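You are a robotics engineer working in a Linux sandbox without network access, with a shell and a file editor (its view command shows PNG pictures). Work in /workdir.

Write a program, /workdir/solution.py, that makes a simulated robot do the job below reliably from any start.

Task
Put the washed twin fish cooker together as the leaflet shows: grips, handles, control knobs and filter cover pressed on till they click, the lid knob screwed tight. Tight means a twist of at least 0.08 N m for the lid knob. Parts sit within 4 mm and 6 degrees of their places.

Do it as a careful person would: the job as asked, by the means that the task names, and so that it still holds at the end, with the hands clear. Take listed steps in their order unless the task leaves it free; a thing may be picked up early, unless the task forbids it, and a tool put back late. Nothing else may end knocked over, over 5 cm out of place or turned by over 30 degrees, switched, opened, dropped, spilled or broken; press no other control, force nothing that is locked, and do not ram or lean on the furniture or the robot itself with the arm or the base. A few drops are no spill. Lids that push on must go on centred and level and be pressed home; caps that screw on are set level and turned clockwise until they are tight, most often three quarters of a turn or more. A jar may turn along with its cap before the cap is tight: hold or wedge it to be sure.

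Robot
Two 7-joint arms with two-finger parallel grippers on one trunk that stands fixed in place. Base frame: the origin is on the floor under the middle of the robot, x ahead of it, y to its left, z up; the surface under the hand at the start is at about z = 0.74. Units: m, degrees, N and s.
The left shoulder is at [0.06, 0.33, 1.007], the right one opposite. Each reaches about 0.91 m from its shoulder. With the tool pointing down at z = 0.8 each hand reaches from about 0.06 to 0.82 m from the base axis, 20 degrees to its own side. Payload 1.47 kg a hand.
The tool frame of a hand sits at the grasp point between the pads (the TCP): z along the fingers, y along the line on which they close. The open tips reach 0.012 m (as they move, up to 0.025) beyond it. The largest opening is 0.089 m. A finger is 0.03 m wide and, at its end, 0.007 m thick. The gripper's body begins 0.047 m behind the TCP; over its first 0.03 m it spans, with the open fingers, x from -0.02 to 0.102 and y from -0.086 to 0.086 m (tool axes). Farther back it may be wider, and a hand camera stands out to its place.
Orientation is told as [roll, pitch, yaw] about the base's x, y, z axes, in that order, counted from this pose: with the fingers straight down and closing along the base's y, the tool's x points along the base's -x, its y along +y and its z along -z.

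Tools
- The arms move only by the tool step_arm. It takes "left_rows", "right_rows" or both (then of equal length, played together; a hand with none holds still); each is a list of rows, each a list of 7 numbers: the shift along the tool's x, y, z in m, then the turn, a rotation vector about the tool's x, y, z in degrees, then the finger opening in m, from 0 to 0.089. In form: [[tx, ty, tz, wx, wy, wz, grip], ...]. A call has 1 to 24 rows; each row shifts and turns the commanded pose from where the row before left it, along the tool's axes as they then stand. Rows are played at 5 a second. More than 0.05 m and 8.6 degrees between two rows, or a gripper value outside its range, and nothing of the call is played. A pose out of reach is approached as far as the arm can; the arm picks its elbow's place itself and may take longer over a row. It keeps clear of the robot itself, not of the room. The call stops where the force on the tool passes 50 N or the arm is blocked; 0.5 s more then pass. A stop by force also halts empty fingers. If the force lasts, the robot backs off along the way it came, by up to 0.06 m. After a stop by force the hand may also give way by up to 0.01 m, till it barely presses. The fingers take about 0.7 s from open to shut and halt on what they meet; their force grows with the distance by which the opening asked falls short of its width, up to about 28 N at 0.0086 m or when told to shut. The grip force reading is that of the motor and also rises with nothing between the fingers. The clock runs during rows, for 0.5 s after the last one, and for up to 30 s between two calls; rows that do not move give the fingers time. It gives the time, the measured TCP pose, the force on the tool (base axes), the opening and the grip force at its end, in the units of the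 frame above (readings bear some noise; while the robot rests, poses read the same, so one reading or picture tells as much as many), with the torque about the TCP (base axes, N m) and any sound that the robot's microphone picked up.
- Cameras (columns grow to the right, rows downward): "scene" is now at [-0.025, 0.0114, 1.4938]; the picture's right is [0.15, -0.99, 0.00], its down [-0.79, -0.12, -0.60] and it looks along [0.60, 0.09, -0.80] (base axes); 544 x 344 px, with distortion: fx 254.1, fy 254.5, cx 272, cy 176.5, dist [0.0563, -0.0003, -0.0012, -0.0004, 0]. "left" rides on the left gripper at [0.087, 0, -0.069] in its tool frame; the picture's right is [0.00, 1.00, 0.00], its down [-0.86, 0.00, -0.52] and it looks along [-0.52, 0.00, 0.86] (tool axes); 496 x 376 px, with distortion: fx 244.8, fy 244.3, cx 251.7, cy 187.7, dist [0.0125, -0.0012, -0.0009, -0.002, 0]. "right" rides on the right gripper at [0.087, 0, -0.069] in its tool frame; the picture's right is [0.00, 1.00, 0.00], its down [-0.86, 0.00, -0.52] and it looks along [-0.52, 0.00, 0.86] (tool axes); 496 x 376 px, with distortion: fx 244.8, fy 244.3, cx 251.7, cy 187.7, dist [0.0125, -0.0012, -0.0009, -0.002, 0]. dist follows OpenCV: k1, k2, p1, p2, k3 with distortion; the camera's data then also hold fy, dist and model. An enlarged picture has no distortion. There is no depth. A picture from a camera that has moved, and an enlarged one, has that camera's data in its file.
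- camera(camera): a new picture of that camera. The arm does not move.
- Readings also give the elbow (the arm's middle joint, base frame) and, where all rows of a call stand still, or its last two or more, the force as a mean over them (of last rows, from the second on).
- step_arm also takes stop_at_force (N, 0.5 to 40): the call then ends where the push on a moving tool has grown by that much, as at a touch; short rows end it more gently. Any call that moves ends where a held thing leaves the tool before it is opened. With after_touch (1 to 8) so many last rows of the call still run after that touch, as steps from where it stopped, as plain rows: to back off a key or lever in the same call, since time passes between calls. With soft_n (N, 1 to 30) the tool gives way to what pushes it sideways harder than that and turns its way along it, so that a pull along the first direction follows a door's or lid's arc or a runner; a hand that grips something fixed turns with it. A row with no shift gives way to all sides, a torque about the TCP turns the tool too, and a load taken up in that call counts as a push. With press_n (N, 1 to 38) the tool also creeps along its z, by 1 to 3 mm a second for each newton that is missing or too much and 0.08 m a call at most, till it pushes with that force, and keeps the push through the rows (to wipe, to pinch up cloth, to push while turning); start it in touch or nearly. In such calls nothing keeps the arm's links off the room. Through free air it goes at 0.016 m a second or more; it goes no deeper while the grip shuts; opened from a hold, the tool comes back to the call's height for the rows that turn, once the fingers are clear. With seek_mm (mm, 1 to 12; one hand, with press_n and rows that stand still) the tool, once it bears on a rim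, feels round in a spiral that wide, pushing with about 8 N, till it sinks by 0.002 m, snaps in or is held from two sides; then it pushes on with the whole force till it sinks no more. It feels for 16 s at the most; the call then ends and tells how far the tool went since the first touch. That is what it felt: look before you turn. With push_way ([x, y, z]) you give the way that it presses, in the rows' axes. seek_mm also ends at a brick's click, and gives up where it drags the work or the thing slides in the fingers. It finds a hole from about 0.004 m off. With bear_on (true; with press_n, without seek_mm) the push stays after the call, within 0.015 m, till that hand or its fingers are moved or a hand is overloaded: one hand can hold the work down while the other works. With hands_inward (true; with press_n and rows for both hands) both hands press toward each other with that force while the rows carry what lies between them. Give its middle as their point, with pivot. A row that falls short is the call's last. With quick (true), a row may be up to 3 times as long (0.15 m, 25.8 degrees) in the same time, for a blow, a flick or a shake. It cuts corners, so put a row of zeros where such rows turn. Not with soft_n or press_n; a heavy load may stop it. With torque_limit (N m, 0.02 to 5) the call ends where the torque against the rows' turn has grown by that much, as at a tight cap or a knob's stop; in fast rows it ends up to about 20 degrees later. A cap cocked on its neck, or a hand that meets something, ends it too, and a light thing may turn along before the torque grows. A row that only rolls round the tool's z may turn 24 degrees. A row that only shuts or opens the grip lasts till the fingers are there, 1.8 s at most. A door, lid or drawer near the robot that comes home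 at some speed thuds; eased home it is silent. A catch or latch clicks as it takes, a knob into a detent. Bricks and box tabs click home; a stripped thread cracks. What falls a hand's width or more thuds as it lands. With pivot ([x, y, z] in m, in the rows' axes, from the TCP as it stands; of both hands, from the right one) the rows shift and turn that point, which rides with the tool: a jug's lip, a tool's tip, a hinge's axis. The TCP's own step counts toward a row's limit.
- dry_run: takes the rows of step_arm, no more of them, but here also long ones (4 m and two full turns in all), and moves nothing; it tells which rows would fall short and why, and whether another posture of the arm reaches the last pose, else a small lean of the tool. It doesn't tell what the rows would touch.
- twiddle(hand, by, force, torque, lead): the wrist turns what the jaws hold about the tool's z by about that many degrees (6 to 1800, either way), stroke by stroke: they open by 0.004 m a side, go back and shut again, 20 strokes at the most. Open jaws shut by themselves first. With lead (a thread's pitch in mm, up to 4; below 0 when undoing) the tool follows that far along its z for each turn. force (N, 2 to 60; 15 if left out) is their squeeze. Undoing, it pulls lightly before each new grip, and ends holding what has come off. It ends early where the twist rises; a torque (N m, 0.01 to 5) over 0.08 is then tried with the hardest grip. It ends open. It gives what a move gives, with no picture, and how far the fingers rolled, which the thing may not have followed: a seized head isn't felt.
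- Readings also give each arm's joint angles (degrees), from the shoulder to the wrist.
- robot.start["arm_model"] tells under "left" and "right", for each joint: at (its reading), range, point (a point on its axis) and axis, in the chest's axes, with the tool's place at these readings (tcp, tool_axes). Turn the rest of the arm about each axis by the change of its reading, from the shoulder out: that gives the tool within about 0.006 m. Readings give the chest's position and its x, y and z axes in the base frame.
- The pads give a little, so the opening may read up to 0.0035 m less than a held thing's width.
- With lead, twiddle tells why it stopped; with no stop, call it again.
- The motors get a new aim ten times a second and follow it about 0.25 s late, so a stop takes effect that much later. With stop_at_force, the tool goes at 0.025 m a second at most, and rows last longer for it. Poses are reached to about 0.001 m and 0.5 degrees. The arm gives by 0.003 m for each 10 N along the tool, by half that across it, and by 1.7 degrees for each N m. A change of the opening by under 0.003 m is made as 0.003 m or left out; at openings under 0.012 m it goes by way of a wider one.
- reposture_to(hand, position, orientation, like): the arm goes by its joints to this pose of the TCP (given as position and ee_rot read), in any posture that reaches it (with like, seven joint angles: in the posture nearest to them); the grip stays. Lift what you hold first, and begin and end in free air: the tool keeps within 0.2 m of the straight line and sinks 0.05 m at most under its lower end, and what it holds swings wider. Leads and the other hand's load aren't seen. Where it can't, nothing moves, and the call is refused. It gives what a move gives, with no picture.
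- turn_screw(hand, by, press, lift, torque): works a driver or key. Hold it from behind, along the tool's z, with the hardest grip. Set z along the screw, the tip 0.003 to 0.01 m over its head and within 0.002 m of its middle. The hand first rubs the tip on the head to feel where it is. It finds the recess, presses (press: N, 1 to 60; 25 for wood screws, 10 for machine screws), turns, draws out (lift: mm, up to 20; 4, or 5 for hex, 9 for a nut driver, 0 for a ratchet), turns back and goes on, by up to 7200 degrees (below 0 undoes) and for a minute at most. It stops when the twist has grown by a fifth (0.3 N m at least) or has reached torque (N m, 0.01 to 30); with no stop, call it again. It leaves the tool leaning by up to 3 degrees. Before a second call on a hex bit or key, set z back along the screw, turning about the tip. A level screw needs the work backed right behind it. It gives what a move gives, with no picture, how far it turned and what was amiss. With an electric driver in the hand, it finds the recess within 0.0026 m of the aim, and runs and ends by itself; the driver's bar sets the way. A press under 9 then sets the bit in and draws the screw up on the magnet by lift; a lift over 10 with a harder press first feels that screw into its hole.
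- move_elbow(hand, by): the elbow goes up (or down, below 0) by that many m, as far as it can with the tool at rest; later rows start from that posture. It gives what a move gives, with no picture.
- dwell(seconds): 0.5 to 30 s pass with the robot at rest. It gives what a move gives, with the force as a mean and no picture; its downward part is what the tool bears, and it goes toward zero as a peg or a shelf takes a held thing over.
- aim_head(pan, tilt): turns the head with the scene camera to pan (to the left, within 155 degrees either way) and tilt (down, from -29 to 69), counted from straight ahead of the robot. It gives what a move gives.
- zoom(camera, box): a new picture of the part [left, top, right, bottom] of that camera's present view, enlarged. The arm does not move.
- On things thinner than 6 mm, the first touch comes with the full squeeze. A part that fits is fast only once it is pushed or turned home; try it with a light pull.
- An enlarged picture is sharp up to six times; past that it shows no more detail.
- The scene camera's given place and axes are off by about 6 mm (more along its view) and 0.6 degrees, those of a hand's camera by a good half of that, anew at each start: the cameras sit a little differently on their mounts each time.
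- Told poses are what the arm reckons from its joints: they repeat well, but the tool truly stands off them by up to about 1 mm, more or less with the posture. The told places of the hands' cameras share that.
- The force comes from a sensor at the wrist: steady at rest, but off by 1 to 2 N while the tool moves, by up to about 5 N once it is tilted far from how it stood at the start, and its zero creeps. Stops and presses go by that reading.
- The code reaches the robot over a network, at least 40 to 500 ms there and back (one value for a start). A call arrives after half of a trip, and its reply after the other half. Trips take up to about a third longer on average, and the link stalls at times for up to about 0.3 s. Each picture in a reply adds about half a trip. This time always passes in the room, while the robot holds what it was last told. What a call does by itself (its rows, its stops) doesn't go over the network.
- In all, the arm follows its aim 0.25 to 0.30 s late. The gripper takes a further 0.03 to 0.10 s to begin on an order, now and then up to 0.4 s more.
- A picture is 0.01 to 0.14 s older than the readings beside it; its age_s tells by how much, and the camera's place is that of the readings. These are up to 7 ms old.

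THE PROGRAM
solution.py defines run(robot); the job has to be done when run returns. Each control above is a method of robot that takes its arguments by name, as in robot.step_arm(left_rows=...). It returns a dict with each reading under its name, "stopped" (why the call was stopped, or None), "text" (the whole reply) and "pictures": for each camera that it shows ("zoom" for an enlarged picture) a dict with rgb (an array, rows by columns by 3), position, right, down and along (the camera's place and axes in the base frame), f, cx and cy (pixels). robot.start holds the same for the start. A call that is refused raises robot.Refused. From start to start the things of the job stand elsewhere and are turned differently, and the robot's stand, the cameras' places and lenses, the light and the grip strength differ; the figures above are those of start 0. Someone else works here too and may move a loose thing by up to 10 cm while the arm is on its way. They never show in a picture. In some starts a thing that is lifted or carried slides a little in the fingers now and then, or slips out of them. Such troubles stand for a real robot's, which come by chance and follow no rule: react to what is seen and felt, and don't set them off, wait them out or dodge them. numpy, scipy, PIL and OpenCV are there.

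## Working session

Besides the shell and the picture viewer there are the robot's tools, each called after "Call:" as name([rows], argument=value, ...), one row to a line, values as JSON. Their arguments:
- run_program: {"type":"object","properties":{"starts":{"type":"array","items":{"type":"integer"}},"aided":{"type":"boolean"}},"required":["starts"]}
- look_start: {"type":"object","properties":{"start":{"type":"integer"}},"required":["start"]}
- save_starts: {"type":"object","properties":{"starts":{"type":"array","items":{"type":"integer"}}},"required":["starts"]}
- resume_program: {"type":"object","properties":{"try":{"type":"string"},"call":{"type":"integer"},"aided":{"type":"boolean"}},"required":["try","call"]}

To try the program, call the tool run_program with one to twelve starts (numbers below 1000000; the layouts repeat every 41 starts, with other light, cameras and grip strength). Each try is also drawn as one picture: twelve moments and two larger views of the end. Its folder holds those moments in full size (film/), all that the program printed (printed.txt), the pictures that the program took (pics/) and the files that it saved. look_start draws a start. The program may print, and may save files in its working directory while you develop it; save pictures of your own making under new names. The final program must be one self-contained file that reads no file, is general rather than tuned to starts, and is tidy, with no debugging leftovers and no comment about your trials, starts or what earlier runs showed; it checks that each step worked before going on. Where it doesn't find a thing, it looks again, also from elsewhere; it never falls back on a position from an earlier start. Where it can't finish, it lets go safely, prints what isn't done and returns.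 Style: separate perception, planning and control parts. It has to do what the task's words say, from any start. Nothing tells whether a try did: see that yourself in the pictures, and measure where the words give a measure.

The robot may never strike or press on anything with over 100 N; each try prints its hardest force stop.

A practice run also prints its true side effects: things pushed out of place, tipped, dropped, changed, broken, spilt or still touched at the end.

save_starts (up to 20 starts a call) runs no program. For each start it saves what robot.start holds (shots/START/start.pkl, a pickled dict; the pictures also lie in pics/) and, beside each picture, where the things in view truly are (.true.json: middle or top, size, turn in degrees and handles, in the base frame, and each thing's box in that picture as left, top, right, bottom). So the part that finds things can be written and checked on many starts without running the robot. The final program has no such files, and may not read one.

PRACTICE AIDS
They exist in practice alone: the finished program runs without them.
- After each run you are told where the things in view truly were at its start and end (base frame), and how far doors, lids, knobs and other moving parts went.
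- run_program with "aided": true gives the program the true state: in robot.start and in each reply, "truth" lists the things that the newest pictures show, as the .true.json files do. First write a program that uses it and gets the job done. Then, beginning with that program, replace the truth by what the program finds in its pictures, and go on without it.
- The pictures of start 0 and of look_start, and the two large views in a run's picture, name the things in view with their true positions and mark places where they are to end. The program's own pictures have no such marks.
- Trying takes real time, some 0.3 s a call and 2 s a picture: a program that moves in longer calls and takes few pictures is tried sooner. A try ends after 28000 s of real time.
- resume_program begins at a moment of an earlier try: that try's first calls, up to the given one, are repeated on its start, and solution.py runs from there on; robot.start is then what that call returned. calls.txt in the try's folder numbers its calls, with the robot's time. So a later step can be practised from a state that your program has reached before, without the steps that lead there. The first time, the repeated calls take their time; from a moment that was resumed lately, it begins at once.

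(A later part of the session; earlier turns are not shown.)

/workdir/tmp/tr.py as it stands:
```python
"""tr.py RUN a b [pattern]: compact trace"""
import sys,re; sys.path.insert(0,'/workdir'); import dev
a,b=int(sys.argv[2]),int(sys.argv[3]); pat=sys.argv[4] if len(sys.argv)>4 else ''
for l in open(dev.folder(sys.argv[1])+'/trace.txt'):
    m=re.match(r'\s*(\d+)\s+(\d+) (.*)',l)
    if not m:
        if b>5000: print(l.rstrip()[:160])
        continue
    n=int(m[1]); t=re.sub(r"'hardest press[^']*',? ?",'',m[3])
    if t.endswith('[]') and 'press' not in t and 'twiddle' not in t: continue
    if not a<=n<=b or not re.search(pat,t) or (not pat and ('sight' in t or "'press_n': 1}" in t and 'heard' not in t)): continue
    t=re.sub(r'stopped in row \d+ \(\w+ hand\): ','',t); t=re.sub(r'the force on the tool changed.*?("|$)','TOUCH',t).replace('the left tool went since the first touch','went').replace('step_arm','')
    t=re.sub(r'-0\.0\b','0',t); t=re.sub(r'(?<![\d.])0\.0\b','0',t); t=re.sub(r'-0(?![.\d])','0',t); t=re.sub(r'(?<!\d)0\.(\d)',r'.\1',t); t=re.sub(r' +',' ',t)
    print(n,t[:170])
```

Call:
run_program(starts=[123,124,125,126,127,128,129,130,131,132,133,134])

```text
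start 123: the program ran to its end; ended at 1498 s after 747 calls; force stops 0; side effects: none; picture: runs/037_start123/film.png
truly, at the start (base frame, m): fish cooker housing middle [0.631, 0.26, 0.802], turned -82.0 degrees; enamel oil pot middle [0.592, 0.857, 0.798], turned -174.0 degrees; heater unit middle [0.524, 0.561, 0.817], turned -92.0 degrees; element guard middle [0.53, -0.365, 0.778], turned 173.0 degrees; small fry basket middle [0.358, 0.142, 0.787], turned 98.0 degrees; small fry basket middle [0.339, -0.268, 0.795], turned 0.0 degrees; drip cup middle [0.344, 0.645, 0.768], turned -45.0 degrees; fish cooker lid middle [0.536, -0.055, 0.763], turned 0.0 degrees; grease filter middle [0.74, -0.13, 0.752], turned 0.0 degrees; charcoal filter middle [0.74, -0.2, 0.752], turned 0.0 degrees; red heat knob middle [0.284, 0.913, 0.755], turned -131.0 degrees; white timer knob middle [0.327, 0.796, 0.756], turned 178.0 degrees; basket handle middle [0.713, -0.013, 0.757], turned 0.0 degrees; side grip middle [0.332, 0.593, 0.76], turned -92.0 degrees; basket handle middle [0.767, -0.013, 0.757], turned 0.0 degrees; side grip middle [0.342, 0.493, 0.76], turned -36.0 degrees
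truly, at the end (base frame, m): fish cooker housing middle [0.63, 0.26, 0.802], turned -82.0 degrees; enamel oil pot middle [0.603, 0.262, 0.818], turned 98.0 degrees; heater unit middle [0.648, 0.267, 0.841], turned -82.0 degrees; element guard middle [0.598, 0.26, 0.816], turned 98.0 degrees; small fry basket middle [0.566, 0.308, 0.836], turned -82.0 degrees; small fry basket middle [0.581, 0.205, 0.836], turned -82.0 degrees; drip cup middle [0.691, 0.131, 0.824], turned 98.0 degrees; fish cooker lid middle [0.603, 0.261, 0.876], turned -82.0 degrees; red heat knob middle [0.729, 0.317, 0.909], turned -81.0 degrees; white timer knob middle [0.739, 0.242, 0.909], turned -81.0 degrees; basket handle middle [0.454, 0.293, 0.881], turned -82.0 degrees; side grip middle [0.602, 0.12, 0.842], turned -82.0 degrees; basket handle middle [0.468, 0.189, 0.881], turned -82.0 degrees; side grip middle [0.563, 0.397, 0.842], turned 98.0 degrees; filter cover middle [0.625, 0.264, 0.889], turned 98.0 degrees; lid knob middle [0.561, 0.255, 0.886], turned 81.0 degrees
real 2022s ['13:the left hand was stopped in row 6 (left hand): th']

start 124: the program ran to its end; ended at 1657 s after 882 calls; force stops 0; side effects: none; picture: runs/037_start124/film.png
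truly, at the start (base frame, m): fish cooker housing middle [0.561, 0.213, 0.802], turned 161.0 degrees; enamel oil pot middle [0.47, 0.771, 0.798], turned 102.0 degrees; heater unit middle [0.488, 0.5, 0.817], turned -90.0 degrees; element guard middle [0.462, -0.407, 0.778], turned 116.0 degrees; small fry basket middle [0.275, -0.1, 0.795], turned 0.0 degrees; small fry basket middle [0.276, -0.32, 0.795], turned 0.0 degrees; drip cup middle [0.291, 0.675, 0.768], turned -76.0 degrees; fish cooker lid middle [0.472, -0.106, 0.763], turned 0.0 degrees; grease filter middle [0.691, -0.176, 0.752], turned -3.0 degrees; charcoal filter middle [0.705, -0.256, 0.752], turned 133.0 degrees; red heat knob middle [0.29, 0.861, 0.753], turned 23.0 degrees; white timer knob middle [0.234, 0.783, 0.754], turned 155.0 degrees; basket handle middle [0.67, -0.058, 0.757], turned -3.0 degrees; side grip middle [0.292, 0.543, 0.76], turned -4.0 degrees; basket handle middle [0.721, -0.072, 0.757], turned 176.0 degrees; side grip middle [0.254, 0.429, 0.76], turned -67.0 degrees
truly, at the end (base frame, m): fish cooker housing middle [0.561, 0.213, 0.802], turned 161.0 degrees; enamel oil pot middle [0.575, 0.237, 0.818], turned -20.0 degrees; heater unit middle [0.56, 0.194, 0.841], turned 161.0 degrees; small fry basket middle [0.634, 0.247, 0.836], turned 161.0 degrees; small fry basket middle [0.534, 0.282, 0.836], turned 161.0 degrees; drip cup middle [0.419, 0.217, 0.824], turned 160.0 degrees; fish cooker lid middle [0.574, 0.238, 0.876], turned 160.0 degrees; red heat knob middle [0.568, 0.1, 0.909], turned 160.0 degrees; white timer knob middle [0.496, 0.124, 0.909], turned 160.0 degrees; basket handle middle [0.671, 0.355, 0.881], turned 161.0 degrees; side grip middle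 [0.449, 0.301, 0.842], turned -19.0 degrees; basket handle middle [0.571, 0.389, 0.881], turned 161.0 degrees; side grip middle [0.714, 0.211, 0.842], turned -19.0 degrees; filter cover middle [0.566, 0.217, 0.889], turned 160.0 degrees; lid knob middle [0.588, 0.277, 0.886], turned -74.0 degrees; long white board middle [0.425, 0.625, 0.775], turned -90.0 degrees
real 2202s ['7:no hand can take the guard where it lies', '13:the right hand was stopped in row 11 (right hand):', '16:the left hand was stopped in row 6 (left hand): th']

start 125: the program ran to its end; ended at 1504 s after 790 calls; force stops 0; side effects: none; picture: runs/037_start125/film.png
truly, at the start (base frame, m): fish cooker housing middle [0.62, 0.245, 0.802], turned 168.0 degrees; enamel oil pot middle [0.593, 0.855, 0.798], turned -71.0 degrees; heater unit middle [0.557, 0.576, 0.817], turned -87.0 degrees; element guard middle [0.484, -0.308, 0.778], turned 98.0 degrees; small fry basket middle [0.335, -0.073, 0.795], turned -2.0 degrees; small fry basket middle [0.329, -0.266, 0.795], turned -2.0 degrees; drip cup middle [0.367, 0.684, 0.768], turned -89.0 degrees; fish cooker lid middle [0.532, -0.059, 0.763], turned -2.0 degrees; grease filter middle [0.723, -0.135, 0.752], turned -87.0 degrees; charcoal filter middle [0.751, -0.203, 0.752], turned 2.0 degrees; red heat knob middle [0.419, 0.851, 0.756], turned 22.0 degrees; white timer knob middle [0.356, 0.88, 0.756], turned 80.0 degrees; basket handle middle [0.717, -0.017, 0.757], turned 2.0 degrees; side grip middle [0.331, 0.574, 0.76], turned -37.0 degrees; basket handle middle [0.771, -0.015, 0.757], turned 2.0 degrees; side grip middle [0.299, 0.389, 0.752], turned -173.0 degrees
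truly, at the end (base frame, m): fish cooker housing middle [0.62, 0.245, 0.802], turned 168.0 degrees; enamel oil pot middle [0.631, 0.271, 0.818], turned 167.0 degrees; heater unit middle [0.621, 0.226, 0.841], turned 168.0 degrees; small fry basket middle [0.688, 0.287, 0.836], turned 166.0 degrees; small fry basket middle [0.584, 0.31, 0.836], turned 167.0 degrees; drip cup middle [0.478, 0.232, 0.824], turned 168.0 degrees; fish cooker lid middle [0.631, 0.27, 0.876], turned 167.0 degrees; red heat knob middle [0.639, 0.133, 0.909], turned 172.0 degrees; white timer knob middle [0.565, 0.15, 0.909], turned 165.0 degrees; basket handle middle [0.715, 0.398, 0.881], turned 167.0 degrees; side grip middle [0.499, 0.32, 0.842], turned -12.0 degrees; basket handle middle [0.609, 0.421, 0.881], turned 168.0 degrees; side grip middle [0.772, 0.26, 0.842], turned 167.0 degrees; filter cover middle [0.626, 0.249, 0.889], turned 167.0 degrees; lid knob middle [0.64, 0.311, 0.886], turned -166.0 degrees; long white board middle [0.488, 0.698, 0.775], turned -87.0 degrees
real 2130s ['3:the pot met something on its way in', '9:the left hand was stopped in row 4 (left hand): th']

start 126: the program ran to its end; ended at 682 s after 375 calls; force stops 0; side effects: none; picture: runs/037_start126/film.png
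truly, at the start (base frame, m): fish cooker housing middle [0.56, 0.237, 0.802], turned 91.0 degrees; enamel oil pot middle [0.521, 0.821, 0.798], turned -14.0 degrees; heater unit middle [0.488, 0.55, 0.817], turned -90.0 degrees; element guard middle [0.482, -0.359, 0.778], turned -52.0 degrees; small fry basket middle [0.281, -0.055, 0.795], turned 1.0 degrees; small fry basket middle [0.285, -0.275, 0.795], turned 1.0 degrees; drip cup middle [0.242, 0.68, 0.768], turned -122.0 degrees; fish cooker lid middle [0.478, -0.059, 0.763], turned 1.0 degrees; grease filter middle [0.68, -0.133, 0.752], turned 1.0 degrees; charcoal filter middle [0.727, -0.206, 0.752], turned 87.0 degrees; red heat knob middle [0.228, 0.856, 0.753], turned 21.0 degrees; white timer knob middle [0.28, 0.764, 0.756], turned -51.0 degrees; basket handle middle [0.652, -0.016, 0.757], turned 1.0 degrees; side grip middle [0.347, 0.42, 0.757], turned 176.0 degrees; basket handle middle [0.706, -0.015, 0.757], turned 1.0 degrees; side grip middle [0.261, 0.397, 0.752], turned -65.0 degrees
truly, at the end (base frame, m): fish cooker housing middle [0.56, 0.238, 0.802], turned 90.0 degrees; enamel oil pot middle [0.702, 0.51, 0.79], turned -90.0 degrees; heater unit middle [0.473, 0.545, 0.817], turned -88.0 degrees; element guard middle [0.482, -0.359, 0.778], turned -52.0 degrees; small fry basket middle [0.281, -0.055, 0.795], turned 1.0 degrees; small fry basket middle [0.285, -0.275, 0.795], turned 1.0 degrees; drip cup middle [0.517, 0.374, 0.824], turned -90.0 degrees; fish cooker lid middle [0.478, -0.059, 0.763], turned 1.0 degrees; grease filter middle [0.68, -0.133, 0.752], turned 1.0 degrees; charcoal filter middle [0.727, -0.206, 0.752], turned 87.0 degrees; white timer knob middle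 [0.28, 0.764, 0.756], turned -51.0 degrees; basket handle middle [0.652, -0.016, 0.757], turned 1.0 degrees; side grip middle [0.606, 0.372, 0.842], turned 90.0 degrees; basket handle middle [0.706, -0.015, 0.757], turned 1.0 degrees; side grip middle [0.607, 0.092, 0.842], turned -90.0 degrees; filter cover middle [0.683, -0.281, 0.754], turned 1.0 degrees
Stopped: no hand can take the pot where it lies. Not mounted: pot, heater, red knob, white knob, guard, basket, basket, handle, handle, lid, grease filter, charcoal filter, lid knob, filter cover
real 1146s ['3:the left hand was stopped in row 6 (left hand): th', '3:no hand can take the pot where it lies', '3:no hand can take the pot where it lies', '3:no hand can take the pot where it lies', '3:no hand can take the pot where it lies', '3:no hand can take the pot where it lies', '3:no hand can take the pot where it lies', '3:no hand can take the pot where it lies']

start 127: the program ran to its end; ended at 1341 s after 715 calls; force stops 0; side effects: none; picture: runs/037_start127/film.png
truly, at the start (base frame, m): fish cooker housing middle [0.513, 0.244, 0.802], turned -15.0 degrees; enamel oil pot middle [0.522, 0.864, 0.798], turned -18.0 degrees; heater unit middle [0.509, 0.589, 0.817], turned -82.0 degrees; element guard middle [0.491, -0.369, 0.778], turned -16.0 degrees; small fry basket middle [0.289, -0.048, 0.795], turned 0.0 degrees; small fry basket middle [0.289, -0.268, 0.795], turned 0.0 degrees; drip cup middle [0.281, 0.633, 0.768], turned -80.0 degrees; fish cooker lid middle [0.486, -0.055, 0.763], turned 0.0 degrees; grease filter middle [0.69, -0.13, 0.752], turned 0.0 degrees; charcoal filter middle [0.69, -0.2, 0.752], turned 0.0 degrees; red heat knob middle [0.238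, 0.902, 0.756], turned -42.0 degrees; white timer knob middle [0.312, 0.835, 0.756], turned -142.0 degrees; basket handle middle [0.663, -0.013, 0.757], turned 0.0 degrees; side grip middle [0.314, 0.588, 0.76], turned -82.0 degrees; basket handle middle [0.717, -0.013, 0.757], turned 0.0 degrees; side grip middle [0.311, 0.504, 0.76], turned -48.0 degrees
truly, at the end (base frame, m): fish cooker housing middle [0.512, 0.25, 0.802], turned -13.0 degrees; enamel oil pot middle [0.501, 0.227, 0.818], turned -14.0 degrees; heater unit middle [0.512, 0.27, 0.841], turned -13.0 degrees; small fry basket middle [0.443, 0.209, 0.836], turned -13.0 degrees; small fry basket middle [0.546, 0.185, 0.836], turned -13.0 degrees; fish cooker lid middle [0.501, 0.226, 0.876], turned -14.0 degrees; red heat knob middle [0.495, 0.364, 0.909], turned -15.0 degrees; white timer knob middle [0.569, 0.346, 0.909], turned -14.0 degrees; basket handle middle [0.417, 0.099, 0.881], turned -14.0 degrees; side grip middle [0.632, 0.173, 0.842], turned 167.0 degrees; basket handle middle [0.519, 0.075, 0.881], turned -14.0 degrees; side grip middle [0.36, 0.238, 0.842], turned 167.0 degrees; filter cover middle [0.506, 0.247, 0.889], turned -14.0 degrees; lid knob middle [0.491, 0.185, 0.886], turned -99.0 degrees; long white board middle [0.429, 0.704, 0.775], turned -82.0 degrees
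real 1970s []

start 128: the program ran to its end; ended at 1391 s after 680 calls; force stops 0; side effects: none; picture: runs/037_start128/film.png
truly, at the start (base frame, m): fish cooker housing middle [0.582, 0.254, 0.802], turned -94.0 degrees; enamel oil pot middle [0.473, 0.827, 0.798], turned 6.0 degrees; heater unit middle [0.505, 0.589, 0.817], turned -84.0 degrees; element guard middle [0.509, -0.362, 0.778], turned -166.0 degrees; small fry basket middle [0.281, -0.059, 0.795], turned 1.0 degrees; small fry basket middle [0.286, -0.279, 0.795], turned 1.0 degrees; drip cup middle [0.341, 0.668, 0.768], turned -4.0 degrees; fish cooker lid middle [0.478, -0.061, 0.763], turned 1.0 degrees; grease filter middle [0.69, -0.13, 0.752], turned 0.0 degrees; charcoal filter middle [0.69, -0.2, 0.752], turned 0.0 degrees; red heat knob middle [0.261, 0.907, 0.756], turned 36.0 degrees; white timer knob middle [0.283, 0.813, 0.756], turned -84.0 degrees; basket handle middle [0.663, -0.013, 0.757], turned 0.0 degrees; side grip middle [0.283, 0.396, 0.752], turned -7.0 degrees; basket handle middle [0.717, -0.013, 0.757], turned 0.0 degrees; side grip middle [0.281, 0.535, 0.76], turned -174.0 degrees
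truly, at the end (base frame, m): fish cooker housing middle [0.582, 0.254, 0.802], turned -94.0 degrees; enamel oil pot middle [0.556, 0.262, 0.818], turned -95.0 degrees; heater unit middle [0.601, 0.259, 0.841], turned -94.0 degrees; element guard middle [0.552, 0.261, 0.816], turned -94.0 degrees; small fry basket middle [0.531, 0.317, 0.836], turned -94.0 degrees; small fry basket middle [0.524, 0.211, 0.836], turned -94.0 degrees; drip cup middle [0.616, 0.115, 0.824], turned 87.0 degrees; fish cooker lid middle [0.555, 0.262, 0.876], turned -94.0 degrees; red heat knob middle [0.691, 0.29, 0.909], turned -96.0 degrees; white timer knob middle [0.685, 0.214, 0.909], turned -95.0 degrees; basket handle middle [0.417, 0.325, 0.881], turned -94.0 degrees; side grip middle [0.526, 0.123, 0.842], turned 86.0 degrees; basket handle middle [0.41, 0.219, 0.881], turned -94.0 degrees; side grip middle [0.545, 0.402, 0.842], turned 86.0 degrees; filter cover middle [0.577, 0.26, 0.889], turned 86.0 degrees; lid knob middle [0.513, 0.265, 0.886], turned 71.0 degrees
real 1863s []

start 129: the program ran to its end; ended at 1753 s after 780 calls; force stops 0; side effects: none; picture: runs/037_start129/film.png
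truly, at the start (base frame, m): fish cooker housing middle [0.608, 0.229, 0.802], turned 174.0 degrees; enamel oil pot middle [0.625, 0.766, 0.798], turned -104.0 degrees; heater unit middle [0.538, 0.5, 0.817], turned -90.0 degrees; element guard middle [0.516, -0.395, 0.778], turned 117.0 degrees; small fry basket middle [0.335, -0.089, 0.795], turned 0.0 degrees; small fry basket middle [0.336, -0.309, 0.795], turned 0.0 degrees; drip cup middle [0.337, 0.683, 0.768], turned 72.0 degrees; fish cooker lid middle [0.532, -0.095, 0.763], turned 0.0 degrees; grease filter middle [0.723, -0.175, 0.752], turned 179.0 degrees; charcoal filter middle [0.697, -0.3, 0.752], turned -22.0 degrees; red heat knob middle [0.401, 0.74, 0.756], turned 18.0 degrees; white timer knob middle [0.449, 0.798, 0.756], turned -19.0 degrees; basket handle middle [0.713, -0.063, 0.757], turned 0.0 degrees; side grip middle [0.323, 0.323, 0.752], turned -41.0 degrees; basket handle middle [0.767, -0.063, 0.757], turned 0.0 degrees; side grip middle [0.324, 0.467, 0.76], turned 13.0 degrees
truly, at the end (base frame, m): fish cooker housing middle [0.608, 0.229, 0.802], turned 174.0 degrees; enamel oil pot middle [0.615, 0.256, 0.818], turned 173.0 degrees; heater unit middle [0.612, 0.211, 0.841], turned 173.0 degrees; element guard middle [0.618, 0.261, 0.816], turned 173.0 degrees; small fry basket middle [0.672, 0.277, 0.836], turned 173.0 degrees; small fry basket middle [0.567, 0.29, 0.836], turned 172.0 degrees; drip cup middle [0.47, 0.202, 0.824], turned -7.0 degrees; fish cooker lid middle [0.616, 0.256, 0.876], turned 173.0 degrees; red heat knob middle [0.639, 0.119, 0.909], turned 172.0 degrees; white timer knob middle [0.563, 0.129, 0.909], turned 173.0 degrees; basket handle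 middle [0.686, 0.39, 0.881], turned 173.0 degrees; side grip middle [0.758, 0.259, 0.842], turned -7.0 degrees; basket handle middle [0.582, 0.402, 0.881], turned 173.0 degrees; side grip middle [0.48, 0.291, 0.842], turned -6.0 degrees; filter cover middle [0.614, 0.234, 0.889], turned 173.0 degrees; lid knob middle [0.621, 0.297, 0.886], turned 72.0 degrees
real 2188s []

start 130: the program ran to its end; ended at 1584 s after 869 calls; force stops 0; side effects: none; picture: runs/037_start130/film.png
truly, at the start (base frame, m): fish cooker housing middle [0.538, 0.257, 0.802], turned -90.0 degrees; enamel oil pot middle [0.544, 0.831, 0.798], turned -1.0 degrees; heater unit middle [0.492, 0.563, 0.817], turned -91.0 degrees; element guard middle [0.504, -0.295, 0.778], turned -78.0 degrees; small fry basket middle [0.289, -0.048, 0.795], turned 0.0 degrees; small fry basket middle [0.276, -0.266, 0.795], turned -14.0 degrees; drip cup middle [0.238, 0.74, 0.766], turned 109.0 degrees; fish cooker lid middle [0.486, -0.055, 0.763], turned 0.0 degrees; grease filter middle [0.729, -0.13, 0.752], turned 97.0 degrees; charcoal filter middle [0.69, -0.2, 0.752], turned 0.0 degrees; red heat knob middle [0.307, 0.821, 0.756], turned 95.0 degrees; white timer knob middle [0.239, 0.904, 0.753], turned 56.0 degrees; basket handle middle [0.663, -0.013, 0.757], turned 0.0 degrees; side grip middle [0.272, 0.458, 0.759], turned 121.0 degrees; basket handle middle [0.71, 0.107, 0.754], turned -173.0 degrees; side grip middle [0.355, 0.394, 0.752], turned -19.0 degrees
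truly, at the end (base frame, m): fish cooker housing middle [0.538, 0.257, 0.802], turned -90.0 degrees; enamel oil pot middle [0.511, 0.261, 0.818], turned 90.0 degrees; heater unit middle [0.556, 0.263, 0.841], turned -90.0 degrees; element guard middle [0.507, 0.262, 0.816], turned 91.0 degrees; small fry basket middle [0.481, 0.315, 0.836], turned -90.0 degrees; small fry basket middle [0.482, 0.209, 0.836], turned -90.0 degrees; drip cup middle [0.582, 0.121, 0.824], turned -89.0 degrees; fish cooker lid middle [0.511, 0.262, 0.876], turned -90.0 degrees; red heat knob middle [0.643, 0.3, 0.909], turned -91.0 degrees; white timer knob middle [0.643, 0.224, 0.909], turned -91.0 degrees; basket handle middle [0.368, 0.209, 0.881], turned -90.0 degrees; side grip middle [0.492, 0.122, 0.842], turned -90.0 degrees; basket handle middle [0.367, 0.315, 0.881], turned -90.0 degrees; side grip middle [0.49, 0.402, 0.842], turned -89.0 degrees; filter cover middle [0.533, 0.262, 0.889], turned -90.0 degrees; lid knob middle [0.469, 0.262, 0.886], turned -63.0 degrees
real 2138s []

start 131: the program ran to its end; ended at 1376 s after 749 calls; force stops 0; side effects: none; picture: runs/037_start131/film.png
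truly, at the start (base frame, m): fish cooker housing middle [0.563, 0.19, 0.802], turned -93.0 degrees; enamel oil pot middle [0.521, 0.764, 0.798], turned -138.0 degrees; heater unit middle [0.484, 0.501, 0.817], turned -91.0 degrees; element guard middle [0.501, -0.412, 0.778], turned 59.0 degrees; small fry basket middle [0.289, -0.073, 0.795], turned -2.0 degrees; small fry basket middle [0.289, -0.318, 0.795], turned 0.0 degrees; drip cup middle [0.29, 0.615, 0.768], turned -63.0 degrees; fish cooker lid middle [0.486, -0.105, 0.763], turned 0.0 degrees; grease filter middle [0.69, -0.18, 0.752], turned 0.0 degrees; charcoal filter middle [0.69, -0.25, 0.752], turned 0.0 degrees; red heat knob middle [0.252, 0.826, 0.756], turned -80.0 degrees; white timer knob middle [0.279, 0.719, 0.756], turned 178.0 degrees; basket handle middle [0.663, -0.063, 0.757], turned 0.0 degrees; side grip middle [0.321, 0.336, 0.752], turned 45.0 degrees; basket handle middle [0.717, -0.063, 0.757], turned 0.0 degrees; side grip middle [0.307, 0.518, 0.76], turned 118.0 degrees
truly, at the end (base frame, m): fish cooker housing middle [0.562, 0.19, 0.802], turned -93.0 degrees; enamel oil pot middle [0.536, 0.196, 0.818], turned -94.0 degrees; heater unit middle [0.581, 0.194, 0.841], turned -93.0 degrees; element guard middle [0.532, 0.196, 0.816], turned 87.0 degrees; small fry basket middle [0.511, 0.25, 0.836], turned -94.0 degrees; small fry basket middle [0.504, 0.146, 0.836], turned -93.0 degrees; drip cup middle [0.598, 0.052, 0.824], turned 86.0 degrees; fish cooker lid middle [0.536, 0.196, 0.876], turned -95.0 degrees; red heat knob middle [0.67, 0.228, 0.909], turned -93.0 degrees; white timer knob middle [0.666, 0.152, 0.909], turned -95.0 degrees; basket handle middle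 [0.397, 0.257, 0.881], turned -93.0 degrees; side grip middle [0.523, 0.338, 0.842], turned 87.0 degrees; basket handle middle [0.39, 0.152, 0.881], turned -93.0 degrees; side grip middle [0.508, 0.059, 0.842], turned 87.0 degrees; filter cover middle [0.558, 0.194, 0.889], turned 85.0 degrees; lid knob middle [0.494, 0.199, 0.886], turned 30.0 degrees
real 1901s []

start 132: the program ran to its end; ended at 1661 s after 777 calls; force stops 0; side effects: none; picture: runs/037_start132/film.png
truly, at the start (base frame, m): fish cooker housing middle [0.557, 0.243, 0.802], turned -88.0 degrees; enamel oil pot middle [0.469, 0.823, 0.798], turned -99.0 degrees; heater unit middle [0.491, 0.553, 0.817], turned -95.0 degrees; element guard middle [0.471, -0.332, 0.778], turned -96.0 degrees; small fry basket middle [0.289, -0.048, 0.795], turned 0.0 degrees; small fry basket middle [0.307, -0.25, 0.795], turned 170.0 degrees; drip cup middle [0.353, 0.657, 0.768], turned 174.0 degrees; fish cooker lid middle [0.513, -0.046, 0.76], turned 0.0 degrees; grease filter middle [0.69, -0.13, 0.752], turned 0.0 degrees; charcoal filter middle [0.657, -0.256, 0.752], turned -100.0 degrees; red heat knob middle [0.259, 0.838, 0.755], turned 146.0 degrees; white timer knob middle [0.313, 0.91, 0.756], turned 58.0 degrees; basket handle middle [0.663, -0.013, 0.757], turned 0.0 degrees; side grip middle [0.323, 0.495, 0.76], turned 160.0 degrees; basket handle middle [0.719, -0.019, 0.757], turned 173.0 degrees; side grip middle [0.275, 0.377, 0.752], turned -141.0 degrees
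truly, at the end (base frame, m): fish cooker housing middle [0.556, 0.242, 0.802], turned -88.0 degrees; enamel oil pot middle [0.53, 0.247, 0.818], turned -88.0 degrees; heater unit middle [0.575, 0.248, 0.841], turned -87.0 degrees; element guard middle [0.525, 0.247, 0.816], turned -88.0 degrees; small fry basket middle [0.498, 0.298, 0.836], turned -88.0 degrees; small fry basket middle [0.501, 0.194, 0.836], turned -88.0 degrees; drip cup middle [0.605, 0.109, 0.824], turned -88.0 degrees; fish cooker lid middle [0.53, 0.247, 0.876], turned -89.0 degrees; red heat knob middle [0.66, 0.29, 0.909], turned -87.0 degrees; white timer knob middle [0.663, 0.214, 0.909], turned -88.0 degrees; basket handle middle [0.384, 0.294, 0.881], turned -87.0 degrees; side grip middle [0.515, 0.106, 0.842], turned -88.0 degrees; basket handle middle [0.387, 0.189, 0.881], turned -87.0 degrees; side grip middle [0.504, 0.386, 0.842], turned -87.0 degrees; filter cover middle [0.552, 0.248, 0.889], turned -89.0 degrees; lid knob middle [0.488, 0.246, 0.886], turned 141.0 degrees
real 2137s ['7:the right hand was stopped in row 7 (right hand): ', '8:the left hand was stopped in row 5 (left hand): th']

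start 133: the program ran to its end; ended at 1561 s after 711 calls; force stops 0; side effects: none; picture: runs/037_start133/film.png
truly, at the start (base frame, m): fish cooker housing middle [0.533, 0.143, 0.802], turned 175.0 degrees; enamel oil pot middle [0.48, 0.69, 0.798], turned 0.0 degrees; heater unit middle [0.488, 0.45, 0.817], turned -90.0 degrees; element guard middle [0.487, -0.444, 0.778], turned -170.0 degrees; small fry basket middle [0.276, -0.089, 0.795], turned -1.0 degrees; small fry basket middle [0.285, -0.355, 0.795], turned 0.0 degrees; drip cup middle [0.219, 0.573, 0.764], turned 8.0 degrees; fish cooker lid middle [0.482, -0.142, 0.763], turned 0.0 degrees; grease filter middle [0.72, -0.256, 0.752], turned -118.0 degrees; charcoal filter middle [0.721, -0.371, 0.752], turned 165.0 degrees; red heat knob middle [0.324, 0.744, 0.756], turned -25.0 degrees; basket handle middle [0.665, -0.105, 0.757], turned -1.0 degrees; side grip middle [0.26, 0.434, 0.76], turned 93.0 degrees; basket handle middle [0.719, -0.106, 0.757], turned -1.0 degrees; side grip middle [0.281, 0.328, 0.757], turned -20.0 degrees; filter cover middle [0.727, -0.492, 0.752], turned -18.0 degrees
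truly, at the end (base frame, m): fish cooker housing middle [0.533, 0.143, 0.802], turned 175.0 degrees; enamel oil pot middle [0.54, 0.169, 0.818], turned -5.0 degrees; heater unit middle [0.537, 0.124, 0.841], turned 175.0 degrees; element guard middle [0.542, 0.174, 0.816], turned -5.0 degrees; small fry basket middle [0.596, 0.192, 0.836], turned 174.0 degrees; small fry basket middle [0.49, 0.203, 0.836], turned 174.0 degrees; drip cup middle [0.393, 0.114, 0.824], turned -5.0 degrees; fish cooker lid middle [0.54, 0.169, 0.876], turned 174.0 degrees; red heat knob middle [0.566, 0.034, 0.909], turned 174.0 degrees; white timer knob middle [0.491, 0.041, 0.909], turned 174.0 degrees; basket handle middle [0.607, 0.305, 0.881], turned 175.0 degrees; side grip middle [0.682, 0.176, 0.842], turned 175.0 degrees; basket handle middle [0.501, 0.316, 0.881], turned 174.0 degrees; side grip middle [0.403, 0.202, 0.842], turned 174.0 degrees; filter cover middle [0.538, 0.147, 0.889], turned -6.0 degrees; lid knob middle [0.545, 0.211, 0.886], turned 88.0 degrees
real 2035s []

start 134: the program ran to its end; ended at 1644 s after 888 calls; force stops 0; side effects: none; picture: runs/037_start134/film.png
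truly, at the start (base frame, m): fish cooker housing middle [0.541, 0.259, 0.802], turned -162.0 degrees; enamel oil pot middle [0.44, 0.869, 0.798], turned 90.0 degrees; heater unit middle [0.496, 0.564, 0.817], turned -89.0 degrees; element guard middle [0.507, -0.348, 0.778], turned 16.0 degrees; small fry basket middle [0.289, -0.048, 0.795], turned 0.0 degrees; small fry basket middle [0.289, -0.268, 0.795], turned 0.0 degrees; drip cup middle [0.261, 0.727, 0.768], turned 43.0 degrees; fish cooker lid middle [0.486, -0.055, 0.763], turned 0.0 degrees; grease filter middle [0.676, -0.197, 0.752], turned 3.0 degrees; charcoal filter middle [0.664, -0.365, 0.752], turned 91.0 degrees; red heat knob middle [0.269, 0.908, 0.756], turned 153.0 degrees; white timer knob middle [0.258, 0.817, 0.756], turned 86.0 degrees; basket handle middle [0.663, -0.013, 0.757], turned 0.0 degrees; side grip middle [0.267, 0.374, 0.752], turned -62.0 degrees; basket handle middle [0.706, 0.007, 0.757], turned 0.0 degrees; side grip middle [0.276, 0.547, 0.76], turned 76.0 degrees
truly, at the end (base frame, m): fish cooker housing middle [0.541, 0.259, 0.802], turned -162.0 degrees; enamel oil pot middle [0.538, 0.286, 0.818], turned 18.0 degrees; heater unit middle [0.552, 0.243, 0.841], turned -162.0 degrees; element guard middle [0.536, 0.292, 0.816], turned 18.0 degrees; small fry basket middle [0.579, 0.33, 0.836], turned -163.0 degrees; small fry basket middle [0.479, 0.297, 0.836], turned -162.0 degrees; drip cup middle [0.426, 0.176, 0.824], turned 18.0 degrees; fish cooker lid middle [0.537, 0.286, 0.876], turned -162.0 degrees; red heat knob middle [0.615, 0.172, 0.909], turned -160.0 degrees; white timer knob middle [0.543, 0.149, 0.909], turned -162.0 degrees; basket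 handle middle [0.545, 0.439, 0.881], turned -162.0 degrees; side grip middle [0.665, 0.349, 0.842], turned -162.0 degrees; basket handle middle [0.444, 0.406, 0.881], turned -162.0 degrees; side grip middle [0.399, 0.262, 0.842], turned 18.0 degrees; filter cover middle [0.543, 0.265, 0.889], turned -162.0 degrees; lid knob middle [0.524, 0.326, 0.886], turned -70.0 degrees
real 2267s ['4:the left hand was stopped in row 7 (left hand): th', '6:the left hand was stopped in row 13 (left hand): t']
```

```bash
cd /workdir/tmp; cp -r ../src ../old/src_037; python fin.py $(cd ../runs; ls -d 037_*) 2>&1 | cut -c1-260; python tr.py 037_start126 118 200 | head -30
```

```text
tart123 
tart124 
tart125 
tart126 
tart127 
tart128 
tart129 
tart130 
tart131 
tart132 
tart133 
tart134 
118  measure side grip .89 (348 422 746)y176t8 (.2 .3 1.3)[1.5 -1.6 -.1] 
122  gripped 24.0 27.5 [-.3, -.3, .5]
126  load .87 (0 0 0)[0 0 0] 
128  > (324.7 400.5 769.0) F [0, .2, .6] w 24.0 ["TOUCH]
130  plan left FINAL hold (0 0 26)y180t180 tilt 0 open 89/84 to (607 372 830)y90t0 .4s
136  measure side grip .92 (326 399 740)y-150t0 (.5 -.5 .1)[0 0 -.1] 
136  measure side grip .92 (326 399 740)y-150t0 (-.4 -.2 -.2)[-1.1 2.3 -.1] 
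139  gripped 84.0 28.3 [-.2, -.4, .6]
139  skim len .34/.28 .3s
143  load .86 (0 0 0)[0 0 0] 
143  near housing .51 (-.4 .6 0)[0 0 -.1]
145  load .84 (0 0 0)[0 0 0] 
145  near housing .46 (-.2 .7 0)[0 0 -.2]
146  > (606.5 372.6 857.8) F [-.4, -.4, .3] w 84.0 ["TOUCH]
146  landed True (.4 .2 1.9)[0 0 -.3]
147  > {'press_n': 24} (605.9 372.6 855.3) F [-5.1, .2, 24.0] w 84.0 ['heard: snap']
157  gauge housing .62 (.1 .3 0)[0 0 -.1]
157  gauge side grip .87 (.1 .3 0)[0 0 -.2] due (.3 -.2 0)[0 0 -.2]
157 STEP 3 pot real 672s
157  plan left FINAL hold (0 95 98)y180t155 tilt 25 open 36/14 to (588 232 768)y90t0 .2s
162  measure pot .65 (521 822 748)y166t0 (-.1 .5 0)[.1 0 .1] 
164  gripped 14.0 28.2 [-.1, -.1, .6]
164  skim len .71/.50 .3s
167  > (653.0 468.6 1010.0) F [-.3, 0, .9] w 0 ['the held thing left the tool; the commanded pose is now the measured one']
167 SETBACK the left hand was the held thing left the tool; the commanded pose is now the measured one
173  gauge housing .61 (.1 .2 0)[0 0 0]
183  HUNT .16 pot .82 (703 510 740)y90t0 7s
197  HUNT .03 pot .74 (703 510 740)y90t0 7s
197 SETBACK no hand can take the pot where it lies
```

View /workdir/runs/037_start126/film.png

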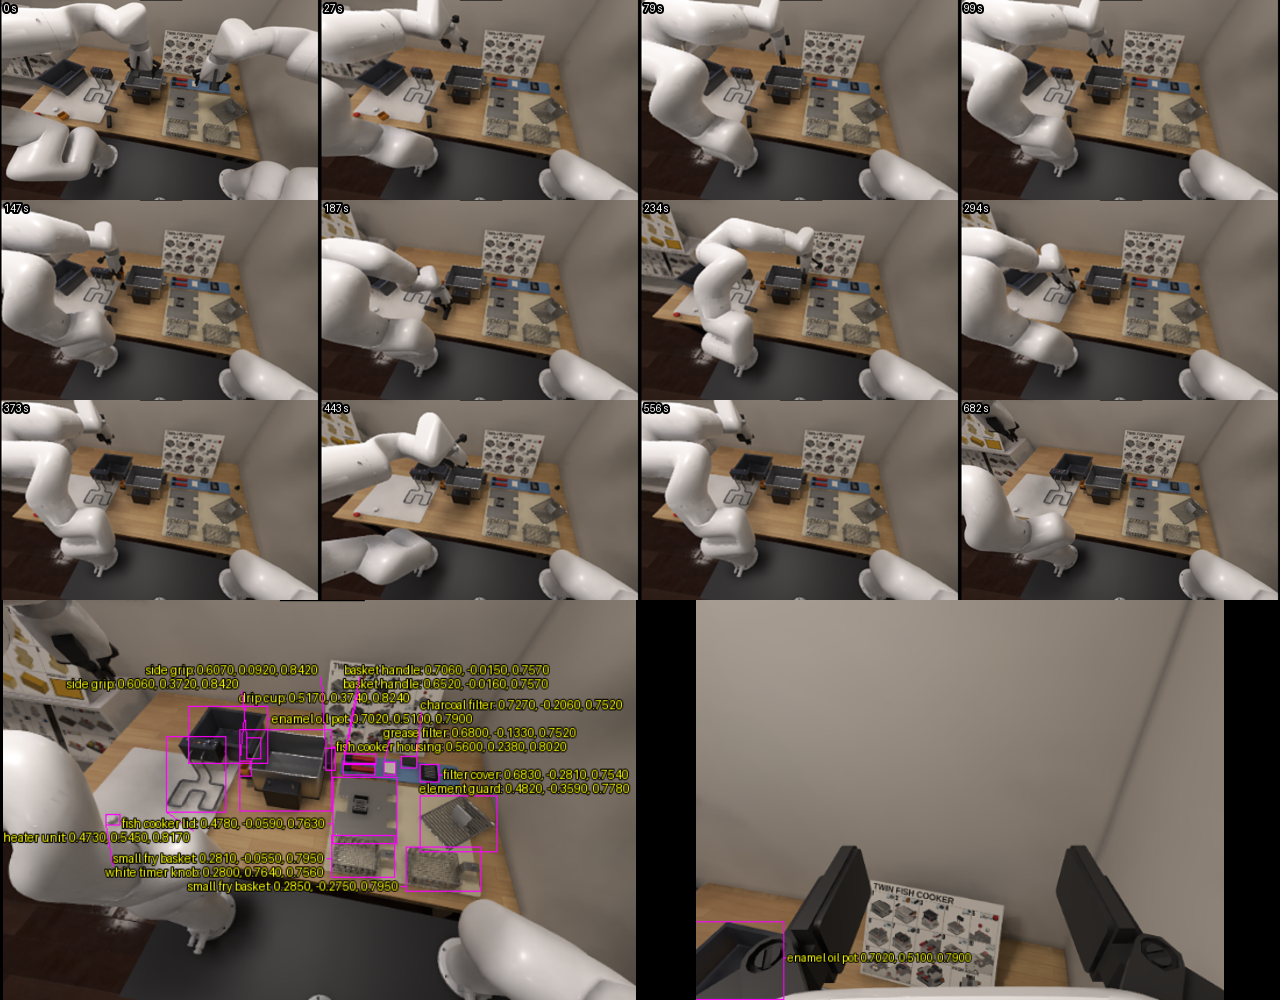

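```bash
cd /workdir/tmp; ls ../runs/037_start127; cat fin.py; grep -h "SETBACK" -B3 -A0 ../runs/037_start124/trace.txt | cut -c1-170 | head -5; python tr.py 037_start124 0 2000 'guard|SETBACK' | sed -n 4,22p;  python tr.py 037_start125 140 215 | head -24
```

```text
calls.pkl
calls.txt
film
film.png
looks.pkl
pics
printed.txt
solution.py
state_0.pkl
state_1.pkl
state_10.pkl
state_11.pkl
state_12.pkl
state_13.pkl
state_14.pkl
state_15.pkl
state_16.pkl
state_2.pkl
state_3.pkl
state_4.pkl
state_5.pkl
state_6.pkl
state_7.pkl
state_8.pkl
state_9.pkl
state_end.pkl
trace.txt
"""python fin.py RUN.. : final errors against the seats, from the newest truth (housing frame)"""
from rp import *
def truth_pose(t,kind):
    b=kind.shape.boxes; mid=(b[:,0].min(0)+b[:,1].max(0))/2
    if kind is HOUSING: mid=np.array([6.1,26.25,62.5])*MM
    return flat(*t['centre'],t['yaw'])@pose(-mid)
def errors(truth):
    by=lambda k:[t for t in truth if t['name']==TN.get(k.name,k.name)]
    if not by(HOUSING): return {}
    H=truth_pose(by(HOUSING)[0],HOUSING); seats={HOUSING:[np.eye(4)]}; out={}
    for i,s in enumerate(STEPS):
        seat=seats[s.base][s.which]@pose(np.array(s.seat)*MM); seats.setdefault(s.part,[]).append(seat)
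        c=[(inverse(H)@truth_pose(t,s.part),t) for t in by(s.part)]
        if not c: continue
        b=s.part.shape.boxes; mid=(b[:,0].min(0)+b[:,1].max(0))/2
        p,t=min(c,key=lambda c:np.linalg.norm(apply(c[0],mid)-apply(seat,mid)))
        out[i]=np.r_[(apply(p,mid)-apply(seat,mid))/MM,wrapped(yaw_of(p),max(s.part.period,1)),min(t['tilt'],180-t['tilt']) if 'filter' in s.part.name and s.part is not COVER else t['tilt']]
    return out
def final(R,upto=10**9):
    out={}
    for n in R.pics(0,upto): out.update(errors(R.truth(n)))
    return out
SH='cup gr1 gr2 pot heat red whi guard b1 b2 h1 h2 lid grea char knob cover'.split()
def show(e): return ' '.join(f"{SH[i]}({v[0]:.0f},{v[1]:.0f},{v[2]:.0f};{v[3]:.0f}{'/%d'%v[4] if v[4] else ''}){'!' if np.linalg.norm(v[:3])>3.5 or abs(v[3])>5 or v[4]>5 else ''}" if np.linalg.norm(v[:3])<40 else f'{SH[i]}-' for i,v in sorted(e.items())).replace('-0','0')
if __name__=='__main__':
    for r in sys.argv[1:]: print(r[-7:],show(final(Run(r))))
 281   489   gauge heater 0.53 (-0.0 0.0 -0.0)[-0.0 0.0 0.0] due (-0.4 0.0 0.0)[0.0 -0.0 -0.2]
 281   489   gauge white knob 0.73 (-0.2 -0.6 0.0)[0.0 0.0 -1.0] due (-0.1 0.5 0.1)[0.0 -0.0 -1.3]
 281   489 STEP 7 guard real 882s
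 281   489 SETBACK no hand can take the guard where it lies
--
281 STEP 7 guard real 882s
281 SETBACK no hand can take the guard where it lies
299  HUNT .16 guard .77 (463 -408 747)y116t1 6s
313  HUNT .03 guard .78 (462 -408 748)y116t0 12s
319  measure guard .79 (461 -406 748)y116t0 (-1.4 2.2 .3)[0 -.1 0] 
319  sight guard .50 (459 -403 743)y116t1 .5s
340  measure guard .78 (325 124 745)y-60t2 (0 -1.6 4.5)[-2.0 0 -.4] 
340  sight guard .80 (325 124 744)y120t2 .5s
340  measure guard .78 (325 124 744)y-60t2 (.1 0 0)[0 0 0] 
361  gauge guard .69 (.5 -1.4 0)[0 0 -.1] due (-.9 1.2 0)[0 0 -.1]
361  SHIFT guard by guard (.6 -1.7 0)[0 0 -.1]
375  gauge guard .68 (.3 0 0)[0 0 .4] due (-.1 -.1 0)[0 0 .3]
399  gauge guard .73 (.1 -.2 0)[0 0 0] due (-.2 .1 0)[0 0 .3]
413  gauge guard .73 (.1 .1 0)[0 0 0] due (-.3 0 0)[0 0 .3]
438  gauge guard .67 (-.3 .1 0)[0 0 -.1] due (0 0 0)[0 0 .2]
478  gauge guard .67 (.1 .2 0)[0 0 0] due (0 -.2 0)[0 0 .2]
529  gauge guard .73 (-.3 -.1 0)[0 0 0] due (.3 -.1 0)[0 0 .3]
551  gauge guard .00 (0 0 0)[0 0 0] due (.3 -.1 0)[0 0 .3]
563 SETBACK the right hand was the held thing left the tool; the commanded pose is now the measured one
141  gripped 14.0 27.8 [-.6, -.7, -.3]
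141  skim len .68/.48 .4s
145  load .40 (.5 -5.9 9.3)[1.9 .2 .2] 
147  > (652.6 368.2 966.3) F [.4, .2, -2.6] w 13.6 ["TOUCH]
147 SETBACK the pot met something on its way in
147  skim len .74/.48 .3s
152  load .39 (0 0 0)[0 0 0] 
154  > (500.8 823.9 852.4) F [.4, .5, -4.3] w 13.6 ["TOUCH]
161  gauge housing .69 (-.2 .1 0)[0 0 0]
170  HUNT .16 pot .60 (591 855 747)y109t0 6s
184  HUNT .03 pot .68 (591 856 747)y109t0 5s
184  plan left FINAL hold (0 95 98)y0t155 tilt 25 open 36/14 to (632 270 768)y-12t0 .3s
190  measure pot .66 (591 856 748)y109t0 (-.3 .8 .6)[-.3 .1 -.2] 
193  gripped 14.0 28.5 [.5, .1, -.5]
193  skim len .68/.49 .4s
197  load .62 (-.6 -2.1 1.8)[.5 0 .5] 
201  > (651.2 359.8 890.5) F [-.7, -1.3, -3.3] w 14.4 ["TOUCH]
202  > {'press_n': 8, 'seek_mm': 5} (654.7 364.2 868.8) F [.6, 1.4, -1.9] w 14.4 ['went: [.0034, .0041, -.0216]', 'it sank and bears again, or is held from two sides; the com
203  landed True (-.8 4.0 18.6)[6.9 -.6 -.2]
210  gauge housing .69 (-.2 .3 0)[0 0 .1]
210  gauge pot .86 (0 .5 0)[0 0 -.4] due (.1 -.5 0)[0 0 -.4]
210  sits True .86 (0 .1 0)[0 0 0]
210 STEP 4 heater real 771s
210  plan left FINAL hold (0 88 122)y180t180 tilt 0 open 70/48 to (622 228 772)y168t0 .4s
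```

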